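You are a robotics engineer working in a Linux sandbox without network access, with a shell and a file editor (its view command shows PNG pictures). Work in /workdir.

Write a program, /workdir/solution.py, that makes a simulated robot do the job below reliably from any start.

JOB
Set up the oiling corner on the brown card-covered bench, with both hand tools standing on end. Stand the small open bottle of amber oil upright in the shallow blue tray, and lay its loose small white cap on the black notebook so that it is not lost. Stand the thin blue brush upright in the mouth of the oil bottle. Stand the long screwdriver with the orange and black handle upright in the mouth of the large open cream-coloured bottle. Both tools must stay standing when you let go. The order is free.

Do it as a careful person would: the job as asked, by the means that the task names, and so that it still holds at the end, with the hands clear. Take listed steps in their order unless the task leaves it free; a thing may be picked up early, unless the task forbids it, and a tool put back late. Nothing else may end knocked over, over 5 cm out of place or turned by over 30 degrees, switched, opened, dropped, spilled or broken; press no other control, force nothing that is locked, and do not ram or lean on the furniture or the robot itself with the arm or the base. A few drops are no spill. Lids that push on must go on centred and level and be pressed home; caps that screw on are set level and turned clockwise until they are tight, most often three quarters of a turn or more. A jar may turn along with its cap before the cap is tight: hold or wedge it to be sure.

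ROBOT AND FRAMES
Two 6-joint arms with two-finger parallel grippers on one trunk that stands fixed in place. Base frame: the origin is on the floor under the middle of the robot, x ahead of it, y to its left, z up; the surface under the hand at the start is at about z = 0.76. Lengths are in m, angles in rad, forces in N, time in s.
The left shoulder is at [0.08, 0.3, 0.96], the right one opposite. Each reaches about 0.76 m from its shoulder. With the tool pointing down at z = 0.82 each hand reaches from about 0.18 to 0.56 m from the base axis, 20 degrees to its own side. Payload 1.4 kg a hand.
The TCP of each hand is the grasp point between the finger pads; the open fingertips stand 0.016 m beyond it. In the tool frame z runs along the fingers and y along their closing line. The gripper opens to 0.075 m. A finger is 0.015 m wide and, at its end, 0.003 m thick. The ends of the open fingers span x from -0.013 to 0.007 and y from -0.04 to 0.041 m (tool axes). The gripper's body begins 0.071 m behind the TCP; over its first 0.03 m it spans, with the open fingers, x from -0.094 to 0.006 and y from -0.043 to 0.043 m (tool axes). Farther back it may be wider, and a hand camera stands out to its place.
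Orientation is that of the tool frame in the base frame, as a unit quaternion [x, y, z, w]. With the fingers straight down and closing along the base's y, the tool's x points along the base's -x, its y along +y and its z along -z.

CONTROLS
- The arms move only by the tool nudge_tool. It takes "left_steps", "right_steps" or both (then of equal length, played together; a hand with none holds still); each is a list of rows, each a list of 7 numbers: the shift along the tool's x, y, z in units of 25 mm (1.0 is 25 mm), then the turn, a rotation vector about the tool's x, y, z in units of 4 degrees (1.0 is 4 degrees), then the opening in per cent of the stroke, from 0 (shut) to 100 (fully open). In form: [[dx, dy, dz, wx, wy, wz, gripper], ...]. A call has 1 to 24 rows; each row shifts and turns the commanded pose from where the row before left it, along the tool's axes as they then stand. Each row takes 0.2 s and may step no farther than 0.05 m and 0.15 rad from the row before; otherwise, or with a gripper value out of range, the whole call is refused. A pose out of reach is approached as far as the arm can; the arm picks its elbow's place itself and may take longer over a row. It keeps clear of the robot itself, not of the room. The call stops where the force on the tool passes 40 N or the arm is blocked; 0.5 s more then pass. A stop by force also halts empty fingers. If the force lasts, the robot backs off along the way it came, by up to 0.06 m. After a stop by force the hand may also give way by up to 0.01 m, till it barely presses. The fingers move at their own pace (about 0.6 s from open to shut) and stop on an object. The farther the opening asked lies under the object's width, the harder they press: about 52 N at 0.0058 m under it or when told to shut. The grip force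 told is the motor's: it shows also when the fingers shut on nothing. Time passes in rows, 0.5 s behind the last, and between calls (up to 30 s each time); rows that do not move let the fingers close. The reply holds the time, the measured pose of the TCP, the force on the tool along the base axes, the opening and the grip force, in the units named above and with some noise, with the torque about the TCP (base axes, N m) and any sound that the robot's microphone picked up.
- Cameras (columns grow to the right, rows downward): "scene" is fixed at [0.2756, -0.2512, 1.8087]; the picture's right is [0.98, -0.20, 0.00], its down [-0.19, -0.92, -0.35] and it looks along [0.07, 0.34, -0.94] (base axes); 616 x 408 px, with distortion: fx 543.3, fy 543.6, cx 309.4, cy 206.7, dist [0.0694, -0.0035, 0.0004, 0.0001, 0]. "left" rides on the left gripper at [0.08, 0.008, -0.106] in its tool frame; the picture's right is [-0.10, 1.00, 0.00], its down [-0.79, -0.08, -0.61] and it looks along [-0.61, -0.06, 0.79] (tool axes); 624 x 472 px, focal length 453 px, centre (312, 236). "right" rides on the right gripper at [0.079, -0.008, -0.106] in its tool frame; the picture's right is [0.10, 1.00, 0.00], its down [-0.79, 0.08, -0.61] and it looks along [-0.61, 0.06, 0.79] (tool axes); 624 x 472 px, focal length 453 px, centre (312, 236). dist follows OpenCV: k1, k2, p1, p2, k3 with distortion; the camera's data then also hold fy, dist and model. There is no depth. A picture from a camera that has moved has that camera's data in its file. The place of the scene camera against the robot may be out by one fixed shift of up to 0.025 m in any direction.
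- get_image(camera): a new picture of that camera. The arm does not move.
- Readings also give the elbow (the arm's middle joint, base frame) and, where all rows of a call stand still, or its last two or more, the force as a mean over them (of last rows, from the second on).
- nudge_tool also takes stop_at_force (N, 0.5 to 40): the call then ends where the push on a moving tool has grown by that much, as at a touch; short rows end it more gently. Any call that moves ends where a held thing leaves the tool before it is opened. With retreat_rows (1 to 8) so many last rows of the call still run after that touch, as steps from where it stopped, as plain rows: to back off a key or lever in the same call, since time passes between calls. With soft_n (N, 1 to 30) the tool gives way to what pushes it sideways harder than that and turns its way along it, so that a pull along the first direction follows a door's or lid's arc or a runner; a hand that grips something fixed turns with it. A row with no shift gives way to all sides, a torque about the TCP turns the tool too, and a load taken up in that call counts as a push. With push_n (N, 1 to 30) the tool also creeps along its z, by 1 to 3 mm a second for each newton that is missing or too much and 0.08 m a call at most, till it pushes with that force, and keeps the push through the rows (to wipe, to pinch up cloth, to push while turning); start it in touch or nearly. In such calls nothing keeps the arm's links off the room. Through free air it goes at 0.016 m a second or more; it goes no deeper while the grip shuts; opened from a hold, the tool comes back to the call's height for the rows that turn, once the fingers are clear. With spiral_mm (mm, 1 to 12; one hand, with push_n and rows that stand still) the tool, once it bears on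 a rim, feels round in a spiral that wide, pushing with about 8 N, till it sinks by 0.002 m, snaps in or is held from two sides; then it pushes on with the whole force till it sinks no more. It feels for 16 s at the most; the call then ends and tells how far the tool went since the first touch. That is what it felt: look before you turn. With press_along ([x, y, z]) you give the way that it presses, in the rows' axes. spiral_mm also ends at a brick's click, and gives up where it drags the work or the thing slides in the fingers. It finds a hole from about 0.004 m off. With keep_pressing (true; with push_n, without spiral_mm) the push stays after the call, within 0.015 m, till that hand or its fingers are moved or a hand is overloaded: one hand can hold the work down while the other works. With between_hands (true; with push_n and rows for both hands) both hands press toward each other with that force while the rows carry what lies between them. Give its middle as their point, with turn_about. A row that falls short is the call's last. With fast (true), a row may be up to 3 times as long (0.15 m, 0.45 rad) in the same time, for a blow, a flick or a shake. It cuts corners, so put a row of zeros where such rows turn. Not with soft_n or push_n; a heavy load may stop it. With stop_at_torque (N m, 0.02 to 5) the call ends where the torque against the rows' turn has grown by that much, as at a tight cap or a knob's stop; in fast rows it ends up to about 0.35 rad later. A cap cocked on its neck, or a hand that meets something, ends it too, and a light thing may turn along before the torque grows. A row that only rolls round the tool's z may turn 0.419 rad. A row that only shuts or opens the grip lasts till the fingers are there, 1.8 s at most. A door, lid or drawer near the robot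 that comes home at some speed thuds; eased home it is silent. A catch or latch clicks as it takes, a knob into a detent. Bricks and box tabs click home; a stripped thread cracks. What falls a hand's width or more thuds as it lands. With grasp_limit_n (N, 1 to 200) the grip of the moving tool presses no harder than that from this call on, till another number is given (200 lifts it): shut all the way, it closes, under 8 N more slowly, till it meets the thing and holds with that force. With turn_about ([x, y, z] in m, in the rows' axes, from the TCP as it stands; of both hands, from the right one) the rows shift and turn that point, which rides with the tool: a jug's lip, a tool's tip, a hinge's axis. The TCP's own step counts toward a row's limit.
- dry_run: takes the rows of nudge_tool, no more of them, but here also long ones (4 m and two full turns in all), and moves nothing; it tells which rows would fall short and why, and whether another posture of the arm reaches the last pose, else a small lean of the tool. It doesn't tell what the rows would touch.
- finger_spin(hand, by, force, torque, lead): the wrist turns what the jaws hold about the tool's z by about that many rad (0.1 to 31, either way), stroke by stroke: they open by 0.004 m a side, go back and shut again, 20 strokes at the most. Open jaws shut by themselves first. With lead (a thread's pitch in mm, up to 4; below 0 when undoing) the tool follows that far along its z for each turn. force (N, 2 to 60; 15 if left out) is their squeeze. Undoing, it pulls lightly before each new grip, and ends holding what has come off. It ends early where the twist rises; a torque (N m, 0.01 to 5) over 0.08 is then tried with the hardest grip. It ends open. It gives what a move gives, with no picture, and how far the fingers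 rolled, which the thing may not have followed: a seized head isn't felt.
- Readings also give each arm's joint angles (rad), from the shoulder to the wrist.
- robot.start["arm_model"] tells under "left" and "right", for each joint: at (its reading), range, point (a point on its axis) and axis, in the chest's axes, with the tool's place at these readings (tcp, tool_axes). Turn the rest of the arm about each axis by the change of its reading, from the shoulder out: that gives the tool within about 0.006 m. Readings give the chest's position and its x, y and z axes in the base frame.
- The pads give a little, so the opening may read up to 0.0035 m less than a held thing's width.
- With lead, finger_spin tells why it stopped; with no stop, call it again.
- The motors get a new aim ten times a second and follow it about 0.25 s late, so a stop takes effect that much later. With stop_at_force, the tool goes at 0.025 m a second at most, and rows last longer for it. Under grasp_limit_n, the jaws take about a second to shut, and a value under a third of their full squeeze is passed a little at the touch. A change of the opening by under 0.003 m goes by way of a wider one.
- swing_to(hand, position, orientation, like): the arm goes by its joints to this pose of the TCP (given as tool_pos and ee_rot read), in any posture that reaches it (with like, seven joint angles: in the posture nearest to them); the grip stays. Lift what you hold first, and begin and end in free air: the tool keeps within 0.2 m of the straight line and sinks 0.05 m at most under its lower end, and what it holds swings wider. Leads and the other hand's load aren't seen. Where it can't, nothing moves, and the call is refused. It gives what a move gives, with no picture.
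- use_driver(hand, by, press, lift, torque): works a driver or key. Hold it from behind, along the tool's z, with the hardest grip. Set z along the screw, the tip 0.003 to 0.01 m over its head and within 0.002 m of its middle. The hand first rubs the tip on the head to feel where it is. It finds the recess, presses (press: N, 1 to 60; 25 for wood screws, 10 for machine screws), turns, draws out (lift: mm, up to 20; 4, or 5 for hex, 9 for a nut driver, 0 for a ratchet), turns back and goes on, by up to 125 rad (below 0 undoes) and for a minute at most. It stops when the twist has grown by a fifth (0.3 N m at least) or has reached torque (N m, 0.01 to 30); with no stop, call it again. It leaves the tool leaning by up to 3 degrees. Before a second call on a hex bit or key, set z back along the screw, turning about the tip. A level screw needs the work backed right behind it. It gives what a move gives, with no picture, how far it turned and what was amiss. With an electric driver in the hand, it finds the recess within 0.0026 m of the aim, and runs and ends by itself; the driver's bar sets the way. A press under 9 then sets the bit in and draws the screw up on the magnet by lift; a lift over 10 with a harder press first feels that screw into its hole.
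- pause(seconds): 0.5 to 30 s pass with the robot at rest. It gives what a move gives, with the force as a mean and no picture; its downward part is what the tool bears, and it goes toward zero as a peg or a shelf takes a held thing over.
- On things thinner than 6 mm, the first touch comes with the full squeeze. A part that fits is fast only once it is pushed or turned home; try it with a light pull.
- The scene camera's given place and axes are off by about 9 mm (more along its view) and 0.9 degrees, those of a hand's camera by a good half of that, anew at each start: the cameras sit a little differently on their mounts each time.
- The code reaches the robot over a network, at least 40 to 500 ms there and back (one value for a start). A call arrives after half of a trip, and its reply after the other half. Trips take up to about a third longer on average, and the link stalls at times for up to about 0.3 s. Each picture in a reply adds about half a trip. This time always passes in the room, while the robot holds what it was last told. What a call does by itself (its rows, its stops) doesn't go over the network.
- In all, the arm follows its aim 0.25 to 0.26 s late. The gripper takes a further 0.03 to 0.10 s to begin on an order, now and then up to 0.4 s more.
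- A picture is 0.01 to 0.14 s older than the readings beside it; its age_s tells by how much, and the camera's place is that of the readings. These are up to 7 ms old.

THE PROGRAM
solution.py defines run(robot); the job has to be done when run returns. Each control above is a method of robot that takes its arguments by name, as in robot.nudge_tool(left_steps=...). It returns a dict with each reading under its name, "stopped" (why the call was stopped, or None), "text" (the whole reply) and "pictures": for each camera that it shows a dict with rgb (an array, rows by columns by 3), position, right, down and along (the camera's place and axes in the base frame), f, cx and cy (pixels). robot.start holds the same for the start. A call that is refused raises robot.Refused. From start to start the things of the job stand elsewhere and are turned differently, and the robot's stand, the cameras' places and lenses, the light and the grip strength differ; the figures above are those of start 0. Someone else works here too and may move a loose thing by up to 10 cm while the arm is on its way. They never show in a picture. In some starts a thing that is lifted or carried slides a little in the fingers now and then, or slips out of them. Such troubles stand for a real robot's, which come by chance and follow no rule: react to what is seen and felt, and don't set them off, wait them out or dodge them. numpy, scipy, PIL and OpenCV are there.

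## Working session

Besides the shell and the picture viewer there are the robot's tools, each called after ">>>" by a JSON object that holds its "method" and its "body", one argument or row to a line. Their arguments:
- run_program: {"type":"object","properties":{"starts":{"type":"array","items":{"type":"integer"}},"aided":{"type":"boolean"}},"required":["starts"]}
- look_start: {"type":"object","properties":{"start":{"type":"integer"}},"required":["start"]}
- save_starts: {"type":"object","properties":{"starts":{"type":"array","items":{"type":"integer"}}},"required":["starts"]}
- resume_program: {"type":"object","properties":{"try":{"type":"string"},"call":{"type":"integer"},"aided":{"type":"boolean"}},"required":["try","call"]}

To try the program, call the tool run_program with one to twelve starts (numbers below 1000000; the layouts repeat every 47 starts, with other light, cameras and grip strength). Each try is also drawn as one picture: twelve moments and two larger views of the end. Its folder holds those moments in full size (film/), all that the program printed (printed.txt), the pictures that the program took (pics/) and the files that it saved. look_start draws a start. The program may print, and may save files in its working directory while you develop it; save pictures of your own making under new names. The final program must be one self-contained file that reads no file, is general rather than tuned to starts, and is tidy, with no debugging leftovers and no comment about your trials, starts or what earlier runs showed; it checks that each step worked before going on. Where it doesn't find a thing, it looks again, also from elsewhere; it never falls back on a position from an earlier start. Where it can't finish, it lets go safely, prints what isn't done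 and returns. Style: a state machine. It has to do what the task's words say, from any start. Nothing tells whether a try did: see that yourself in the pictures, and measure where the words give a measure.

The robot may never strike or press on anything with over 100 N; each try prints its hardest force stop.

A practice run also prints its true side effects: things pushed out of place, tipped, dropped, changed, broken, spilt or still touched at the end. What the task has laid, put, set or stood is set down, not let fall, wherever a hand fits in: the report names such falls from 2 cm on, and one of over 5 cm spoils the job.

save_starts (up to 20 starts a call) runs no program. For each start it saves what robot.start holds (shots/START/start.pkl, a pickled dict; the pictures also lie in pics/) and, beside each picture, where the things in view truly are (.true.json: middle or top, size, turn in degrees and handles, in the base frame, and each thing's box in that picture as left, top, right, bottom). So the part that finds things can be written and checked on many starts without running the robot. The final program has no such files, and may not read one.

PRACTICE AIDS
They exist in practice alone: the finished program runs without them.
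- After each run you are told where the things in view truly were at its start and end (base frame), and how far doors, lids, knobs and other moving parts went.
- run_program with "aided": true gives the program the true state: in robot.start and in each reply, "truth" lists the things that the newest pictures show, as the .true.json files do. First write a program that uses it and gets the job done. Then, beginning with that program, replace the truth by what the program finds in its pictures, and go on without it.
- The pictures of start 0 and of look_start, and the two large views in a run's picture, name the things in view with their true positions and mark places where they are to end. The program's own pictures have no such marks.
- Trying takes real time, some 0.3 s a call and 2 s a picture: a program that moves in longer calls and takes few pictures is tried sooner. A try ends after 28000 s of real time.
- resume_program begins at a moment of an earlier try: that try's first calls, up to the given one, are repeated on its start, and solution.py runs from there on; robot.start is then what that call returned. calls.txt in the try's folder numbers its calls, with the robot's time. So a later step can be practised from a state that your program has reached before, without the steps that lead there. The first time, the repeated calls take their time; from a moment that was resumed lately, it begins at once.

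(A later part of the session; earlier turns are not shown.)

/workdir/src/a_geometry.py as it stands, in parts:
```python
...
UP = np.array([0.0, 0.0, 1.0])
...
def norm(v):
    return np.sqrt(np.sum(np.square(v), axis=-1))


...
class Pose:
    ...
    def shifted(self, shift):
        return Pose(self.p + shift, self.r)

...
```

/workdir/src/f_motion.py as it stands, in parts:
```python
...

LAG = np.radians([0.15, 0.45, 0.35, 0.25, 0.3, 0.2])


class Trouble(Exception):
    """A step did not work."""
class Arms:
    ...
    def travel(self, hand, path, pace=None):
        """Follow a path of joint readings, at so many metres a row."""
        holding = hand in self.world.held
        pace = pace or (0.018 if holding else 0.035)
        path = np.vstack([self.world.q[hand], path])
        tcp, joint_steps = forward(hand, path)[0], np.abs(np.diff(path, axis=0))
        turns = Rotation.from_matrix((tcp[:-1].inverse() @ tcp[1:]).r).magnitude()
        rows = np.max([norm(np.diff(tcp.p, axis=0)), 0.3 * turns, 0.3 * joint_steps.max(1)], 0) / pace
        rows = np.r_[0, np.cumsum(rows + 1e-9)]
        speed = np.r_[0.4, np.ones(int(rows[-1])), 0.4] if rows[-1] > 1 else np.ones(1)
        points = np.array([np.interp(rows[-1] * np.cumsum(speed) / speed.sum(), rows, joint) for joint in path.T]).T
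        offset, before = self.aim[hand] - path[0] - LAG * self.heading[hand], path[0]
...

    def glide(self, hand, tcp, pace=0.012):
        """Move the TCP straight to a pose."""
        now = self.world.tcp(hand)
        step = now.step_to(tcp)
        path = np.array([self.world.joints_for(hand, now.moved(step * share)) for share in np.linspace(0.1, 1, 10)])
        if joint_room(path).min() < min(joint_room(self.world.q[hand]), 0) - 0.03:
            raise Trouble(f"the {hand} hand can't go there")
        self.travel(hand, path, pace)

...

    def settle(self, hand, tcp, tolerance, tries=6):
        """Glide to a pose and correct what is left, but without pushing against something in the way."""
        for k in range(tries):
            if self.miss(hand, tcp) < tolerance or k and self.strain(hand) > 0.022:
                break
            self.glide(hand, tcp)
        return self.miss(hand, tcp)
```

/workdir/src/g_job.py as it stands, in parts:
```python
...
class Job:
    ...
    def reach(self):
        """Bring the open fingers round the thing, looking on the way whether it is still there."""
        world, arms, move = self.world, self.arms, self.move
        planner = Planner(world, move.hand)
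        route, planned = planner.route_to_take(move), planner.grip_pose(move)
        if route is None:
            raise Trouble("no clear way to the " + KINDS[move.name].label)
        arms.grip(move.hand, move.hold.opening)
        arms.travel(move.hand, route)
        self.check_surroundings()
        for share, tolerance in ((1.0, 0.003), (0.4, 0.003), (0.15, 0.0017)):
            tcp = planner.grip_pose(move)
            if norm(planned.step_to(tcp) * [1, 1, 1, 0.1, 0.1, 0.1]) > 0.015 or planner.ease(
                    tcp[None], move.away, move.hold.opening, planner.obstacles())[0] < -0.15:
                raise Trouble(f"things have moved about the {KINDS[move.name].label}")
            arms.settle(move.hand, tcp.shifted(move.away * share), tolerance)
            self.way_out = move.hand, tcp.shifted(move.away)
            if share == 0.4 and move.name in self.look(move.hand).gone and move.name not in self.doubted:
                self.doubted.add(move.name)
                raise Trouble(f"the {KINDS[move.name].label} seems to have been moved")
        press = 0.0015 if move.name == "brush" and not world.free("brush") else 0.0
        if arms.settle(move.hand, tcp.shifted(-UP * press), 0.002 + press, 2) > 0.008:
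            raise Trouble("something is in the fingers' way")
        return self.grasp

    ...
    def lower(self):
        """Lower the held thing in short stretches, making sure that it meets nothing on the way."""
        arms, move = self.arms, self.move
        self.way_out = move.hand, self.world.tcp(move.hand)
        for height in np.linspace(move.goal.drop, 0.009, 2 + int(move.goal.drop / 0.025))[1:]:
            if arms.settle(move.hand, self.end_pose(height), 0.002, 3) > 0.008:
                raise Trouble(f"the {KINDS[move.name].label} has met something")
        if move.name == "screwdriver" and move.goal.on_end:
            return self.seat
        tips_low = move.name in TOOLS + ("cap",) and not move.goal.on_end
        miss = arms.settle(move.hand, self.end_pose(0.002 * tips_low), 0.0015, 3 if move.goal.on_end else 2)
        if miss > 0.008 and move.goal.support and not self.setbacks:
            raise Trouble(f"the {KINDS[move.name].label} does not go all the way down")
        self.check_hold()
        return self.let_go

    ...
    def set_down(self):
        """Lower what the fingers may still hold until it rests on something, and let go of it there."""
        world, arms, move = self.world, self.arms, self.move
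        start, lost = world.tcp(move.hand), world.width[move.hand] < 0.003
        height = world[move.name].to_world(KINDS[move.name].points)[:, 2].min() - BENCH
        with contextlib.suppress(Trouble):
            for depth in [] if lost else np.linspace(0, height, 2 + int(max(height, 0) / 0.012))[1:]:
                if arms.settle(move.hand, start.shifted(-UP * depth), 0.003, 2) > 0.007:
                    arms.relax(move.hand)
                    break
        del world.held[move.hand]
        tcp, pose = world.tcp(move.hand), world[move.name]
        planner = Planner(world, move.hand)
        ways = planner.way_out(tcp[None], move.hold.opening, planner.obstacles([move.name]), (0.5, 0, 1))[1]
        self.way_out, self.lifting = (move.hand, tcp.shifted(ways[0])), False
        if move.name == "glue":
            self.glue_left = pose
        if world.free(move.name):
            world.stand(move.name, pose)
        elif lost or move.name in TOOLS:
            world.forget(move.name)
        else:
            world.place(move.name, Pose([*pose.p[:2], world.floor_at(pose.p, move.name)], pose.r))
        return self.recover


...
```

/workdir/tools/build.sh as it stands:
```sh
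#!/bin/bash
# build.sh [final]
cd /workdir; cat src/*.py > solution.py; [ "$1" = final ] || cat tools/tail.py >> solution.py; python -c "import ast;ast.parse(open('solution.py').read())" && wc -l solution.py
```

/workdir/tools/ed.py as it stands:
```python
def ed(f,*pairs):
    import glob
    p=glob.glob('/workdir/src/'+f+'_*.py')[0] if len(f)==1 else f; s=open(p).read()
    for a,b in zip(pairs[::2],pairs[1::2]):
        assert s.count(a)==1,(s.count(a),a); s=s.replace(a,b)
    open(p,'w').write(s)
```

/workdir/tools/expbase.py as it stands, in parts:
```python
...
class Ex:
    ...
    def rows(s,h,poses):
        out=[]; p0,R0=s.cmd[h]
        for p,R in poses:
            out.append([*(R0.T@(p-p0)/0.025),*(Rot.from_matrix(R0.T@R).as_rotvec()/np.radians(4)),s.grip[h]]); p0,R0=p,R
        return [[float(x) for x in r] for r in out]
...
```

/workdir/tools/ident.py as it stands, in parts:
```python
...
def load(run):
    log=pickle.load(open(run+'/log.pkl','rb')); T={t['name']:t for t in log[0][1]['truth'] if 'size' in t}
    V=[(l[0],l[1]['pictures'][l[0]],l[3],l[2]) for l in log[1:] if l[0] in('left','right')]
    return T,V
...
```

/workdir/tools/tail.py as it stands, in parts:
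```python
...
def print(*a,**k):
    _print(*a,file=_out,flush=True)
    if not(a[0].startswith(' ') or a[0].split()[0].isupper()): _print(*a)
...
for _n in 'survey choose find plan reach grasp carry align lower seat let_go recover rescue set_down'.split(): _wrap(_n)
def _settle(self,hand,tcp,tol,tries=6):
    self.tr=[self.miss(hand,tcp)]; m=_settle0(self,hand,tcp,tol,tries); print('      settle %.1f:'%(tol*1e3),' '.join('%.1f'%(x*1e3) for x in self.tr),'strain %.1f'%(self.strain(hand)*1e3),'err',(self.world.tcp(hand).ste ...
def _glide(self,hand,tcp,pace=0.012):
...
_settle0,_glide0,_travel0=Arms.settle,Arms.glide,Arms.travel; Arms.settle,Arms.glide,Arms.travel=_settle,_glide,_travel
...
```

```bash
cd /workdir && grep -n -B14 -A14 "passed its limit" runs/028_start5/dev.txt | cut -c1-200 | head -70; ls runs/028_start5 | head -20; cmp <(cat src/*.py tools/tail.py) solution.py && echo same
```

```text
100-CHOOSE oil c133 t237 cpu45  
101-   L37 c137 s tra+0.99/0.9 not+0.99/1.0 glu+0.92/1.0 oil+0.75/0.8 cap+0.97/1.0 scr+0.90/1.0 bru+0.93/1.0
102-FIND oil c137 t250 cpu46  
103-CHOOSE oil c137 t250 cpu46  
104-   L38 c138 s tra+0.99/0.9 not+0.99/1.0 glu+0.92/1.0 oil+0.74/0.8 cap+0.97/1.0 scr+0.91/1.0 bru+0.93/1.0
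105-FIND brush c138 t250 cpu47  
106-PLAN brush c138 t250 cpu47  
107-REACH brush c138 t250 cpu48 right brush m1.43 w9 tilt5 
108-   L39 c141 s tra+0.96/0.4 not+0.99/1.0 glu+0.89/1.0 oil+0.73/0.7 cap+0.96/1.0 scr+0.92/0.6
109-   L40 c142 r tra+0.90/0.4 bru+1.00/0.5
110-      settle 3.0: 2.8 strain 3.3 err [-0.6 -2.3  1.6]
111-      settle 3.0: 37.5 2.5 strain 4.2 err [-2.   0.7  1.3]
112-   L41 c144 r tra~0.57/0.2 bru+1.00/0.5
113-      settle 1.7: 15.1 1.6 strain 5.1 err [0.8 1.4 0.4]
114:      TEXT ["right joints allow a turn about the tool's z of: [3.316, -0.873]", 'stops so far: 1, the hardest at 40 N', 'stopped in row 1 (right hand): the force on the tool passed its limit at 40
115:reach: the right arm stopped: stopped in row 1 (right hand): the force on the tool passed its limit at 40 N (the readings are from after the stop); the commanded pose is now the measured one
116-RECOVER brush c146 t264 cpu48  
117-CHOOSE brush c147 t266 cpu48  
118-   L42 c149 s tra+0.99/0.9 not+0.99/1.0 glu+0.92/1.0 oil+0.75/0.8 cap+0.97/1.0 scr+0.91/1.0 bru+0.93/1.0
119-FIND brush c149 t272 cpu49  
120-PLAN brush c149 t272 cpu49  
121-REACH brush c149 t272 cpu50 right brush m1.13 w9 tilt5 
122-   L43 c151 s tra+0.96/0.4 not+0.99/1.0 glu+0.89/1.0 oil+0.72/0.6 cap+0.96/1.0 scr+0.92/0.6
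123-   L44 c152 r tra+0.90/0.4 bru+1.00/0.4
124-      settle 3.0: 2.3 strain 3.9 err [ 0.1 -1.9  1.3]
125-      settle 3.0: 37.2 3.0 strain 4.7 err [-0.   3.  -0.4]
126-   L45 c154 r tra+0.60/0.3 bru+1.00/0.5
127-      settle 1.7: 14.2 0.6 strain 5.1 err [-0.3  0.5  0.1]
128-      settle 3.5: 10.7 5.3 5.1 strain 14.1 err [-1.   0.4  5. ]
129-GRASP brush c157 t285 cpu50  
calls.txt
dev.txt
film
film.png
log.pkl
pics
printed.txt
solution.py
same
```

```bash
cd /workdir/tools && export OMP_NUM_THREADS=1 OPENBLAS_NUM_THREADS=1 && cat t_force.py | head -20; cat > /tmp/f.py <<'EOF'
import pickle,glob,numpy as np
np.set_printoptions(precision=1,suppress=True,linewidth=200)
L=pickle.load(open('/workdir/runs/028_start5/log.pkl','rb'))
for e in L:
    if e[0]=='reply' and (143<=e[1]<=147 or 153<=e[1]<=159):
        k,a=e[2],e[3]; rows=np.array(k['right_steps'])
        print(e[1],len(rows),'mm/row',np.linalg.norm(rows[:,:3],axis=1)*25,'z',round(a['right_tool_pos'][2]*1e3,1),'F',np.array(a['right_ft_force']),a['stopped'] and 'STOP')
print()
# force just before each grasp, all recent runs
for d in sorted(glob.glob('/workdir/runs/02[678]_*')):
    try: L=pickle.load(open(d+'/log.pkl','rb'))
    except Exception as x: continue
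    out=[];last=None
    for e in L:
        if e[0]=='reply':
            h='left' if 'left_steps' in e[2] else 'right'; last=e[3][h+'_ft_force'][2]
            if e[3]['stopped'] and 'force' in e[3]['stopped']: out.append('STOP(%s n%d %.0fmm)'%(st,len(e[2][h+'_steps']),np.linalg.norm(np.array(e[2][h+'_steps'])[:,:3],axis=1).max()*25))
        if e[0]=='state':
            st=e[2]+'/'+str(e[3])[:3]
            if e[2] in('grasp','let_go'): out.append('%s%s %.0f'%(e[2][0],e[3][:3],last))
    print(d[14:],*out)
EOF
python /tmp/f.py
```

```text
exec(open('/workdir/tools/lg.py').read())
# force readings by state and thing
out=collections.defaultdict(list)
for d in sorted(x.split('/')[-1] for a in sys.argv[1:] for x in glob.glob('/workdir/runs/'+a+('' if 'start' in a else '*')) if glob.glob(x+'/log.pkl')):
    R=Run(d); st=None; per={}
    for e in R.log:
        if e[0]=='state': st=e; n=[v[0] for v in e[4]['held'].values()]; key=(e[2],n[0] if n else e[3])
        if e[0]=='reply' and st:
            h='left' if 'left_steps' in e[2] else 'right'; f=norm(np.array(e[3][h+'_ft_force']))
            per[key]=max(per.get(key,0),f)
    for k,f in per.items(): out[k].append((f,d))
for k in sorted(out,key=str):
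    f=np.array([x[0] for x in out[k]]); print(k,len(f),np.percentile(f,[50,75,90,100]).round(0),[x[1] for x in sorted(out[k])[-2:]])
143 5 mm/row [ 3.9  9.9 10.  10.1  4. ] z 797.1 F [0.  0.1 2.1] None
145 3 mm/row [3.9 8.5 3.4] z 782.1 F [-0.3 -0.4  2.1] None
146 1 mm/row [11.6] z 776.4 F [-0.1 -0.1  1.6] STOP
147 6 mm/row [ 8.8 12.2 11.9 11.8 11.6  4.6] z 830.8 F [ 0.3 -0.6 -2.4] None
153 5 mm/row [ 3.9  9.8  9.9 10.   4. ] z 795.3 F [0.3 0.  3.2] None
155 3 mm/row [3.8 7.9 3.2] z 781.1 F [-0.3  0.8  2.2] None
156 3 mm/row [2.4 6.  2.4] z 775.7 F [-2.3  0.8  6.6] None
157 1 mm/row [6.] z 775.4 F [-2.8 -0.9  9.2] None
158 4 mm/row [0. 0. 0. 0.] z 775.6 F [-0.7  1.5  9.3] None
159 5 mm/row [12.7 10.8 10.6 10.5  4.2] z 801.8 F [ 0.   0.5 -2.6] None

026_start48 gcap 12 lcap 19 goil 3 loil 6 gbru 5 lbru 3 gbru 7 lbru 4 gscr 3 lscr 5 gscr 1 lscr 1
026_start50 gcap 1 lcap -2 goil 2 loil 3 gbru 7 lbru 2 gscr 4 lscr -1
026_start54 gcap 2 lcap 6 gcap 2 lcap 0 goil 0 goil 1 loil 2 gbru 4 lbru 1 gbru 2 lbru 2 gscr 0 gscr -0 gscr 1 lscr 1 gscr 0 lscr 4
026_start56 gcap 1 lcap 2 goil 1 loil 3 goil 0 loil 0 goil -1 loil 2 gbru 5 lbru 3 gscr 1 lscr 3
026_start57 gcap 1 lcap 2 goil 0 loil 1 gbru 7 lbru 3 gbru 8 lbru -2 gscr 1 lscr 2
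026_start61 gcap 1 lcap 4 goil -2 loil 1 goil 2 loil 1 gbru 8 lbru 2 gscr -0 lscr 2
026_start65 gcap 1 lcap 2 goil 3 loil 2 gbru 9 lbru 2 gbru 27 lbru 3 gscr 6 lscr 3
026_start70 gcap 1 lcap 2 goil 1 gbru 0 lbru 2 gbru 2 lbru -2 gbru 3 lbru 3 gscr 2 lscr 2 gscr 1 lscr 2 gscr 2 lscr -0
027_start13 gcap 1 lcap 7 goil 3 loil -1 gbru 6 lbru -0 gbru 5 lbru 3 gscr 3 lscr 3 gscr 1 lscr 2 gscr 2 lscr 3
027_start14 gcap -0 lcap 1 goil 0 loil -1 goil 0 loil 1 gbru 3 lbru 1 gscr 3 gscr 2 lscr 3
027_start48 gcap 1 lcap 11 STOP(let_go/cap n1 0mm) goil 1 loil 2 gbru 5 lbru 6 gbru 5 lbru -2 gscr 3 lscr 2
027_start5 gcap 2 lcap -2 goil 1 loil 1 goil 0 goil 1 gbru 5 lbru 2 gbru 1 lbru 2 gbru 0 lbru 2 gbru 6 lbru 0 gscr 2 gscr 2 lscr 4 gbru -2 lbru 3
027_start54 gcap 2 lcap 18 goil -0 goil -0 goil -0 loil -0 gbru 3 lbru 3 gbru 6 lbru 1 gscr 3 lscr 3
027_start56 gcap 1 lcap -2 goil 2 loil 2 goil 1 loil 2 goil 2 loil 0 STOP(reach/bru n3 6mm) gbru 4 lbru -1 gscr 3 lscr 3
027_start70 gcap 3 lcap 2 goil 1 loil 2 gbru 1 lbru 3 gbru 2 lbru 3 gscr 1 lscr -0
027_start75 gcap 2 lcap 4 goil 1 loil 0 gbru 4 lbru 2 gscr 2 lscr 2
028_start14 gcap 2 gcap 3 lcap 1 goil -0 loil -0 goil 2 loil 2 gbru 4 lbru -0 gscr 2 lscr 2
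028_start16 gcap 1 lcap -0 goil -2 goil 0 loil 1 goil 1 loil 2 gbru 2 lbru -0 gscr 2 lscr 2
028_start2 gcap 1 lcap -0 goil 1 loil 2 gbru 10 lbru -0 gbru 9 lbru 2 gscr 2 lscr 2
028_start5 gcap 1 lcap 3 goil 0 goil -2 loil 4 STOP(reach/bru n1 12mm) gbru 9 lbru 3 gscr 3 lscr -0
028_start52 gcap 2 lcap 1 goil 1 loil 2 gbru 5 lbru -2 gscr 3 lscr 2 gscr -1 lscr 1
028_start68 gcap 1 lcap 1 goil -1 loil 3 goil 1 loil -0 gbru 9 lbru -0 gscr 2 lscr 1
028_start70 gcap 2 lcap 2 goil 1 goil 1 loil 2 gbru 2 lbru 0 gbru 5 lbru 1 gbru 5 lbru -2 gscr 2 lscr 2
028_start9 gcap -1 lcap 2 goil 2 loil -3 goil 2 loil 1 gbru 12 lbru 2 gscr 2 lscr 2 gscr -0 lscr 3 gscr 1 lscr 1 gscr 3 lscr -2
```

```bash
cd /workdir/tools && cat > /tmp/e3.py <<'EOF'
import sys; sys.path.insert(0,'/workdir/tools')
from ed import ed
ed('f','''LAG = np.radians([0.15, 0.45, 0.35, 0.25, 0.3, 0.2])
''','''LAG = np.radians([0.15, 0.45, 0.35, 0.25, 0.3, 0.2])
# Metres a row: through free air, with a load, close to things, and where a touch is to come.
BRISK, LADEN, CLOSE, GENTLE = 0.035, 0.018, 0.012, 0.0035
''',
'pace = pace or (0.018 if holding else 0.035)','pace = pace or (LADEN if holding else BRISK)',
'def glide(self, hand, tcp, pace=0.012):','def glide(self, hand, tcp, pace=CLOSE):',
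'def settle(self, hand, tcp, tolerance, tries=6):','def settle(self, hand, tcp, tolerance, tries=6, pace=CLOSE):',
'''                break
            self.glide(hand, tcp)
''','''                break
            self.glide(hand, tcp, pace)
''')
ed('g','0.002 + press, 2) > 0.008','0.002 + press, 2, GENTLE) > 0.008',
'0.0015, 3 if move.goal.on_end else 2)','0.0015, 3 if move.goal.on_end else 2, GENTLE)',
'start.shifted(-UP * depth), 0.003, 2) > 0.007','start.shifted(-UP * depth), 0.003, 2, GENTLE) > 0.007')
ed('/workdir/tools/tail.py','def _settle(self,hand,tcp,tol,tries=6):','def _settle(self,hand,tcp,tol,tries=6,pace=CLOSE):','_settle0(self,hand,tcp,tol,tries);','_settle0(self,hand,tcp,tol,tries,pace);')
EOF
python /tmp/e3.py && cd .. && awk 'length>120 {print FILENAME":"FNR}' src/*.py; tools/build.sh
```

```text
1837 solution.py
```

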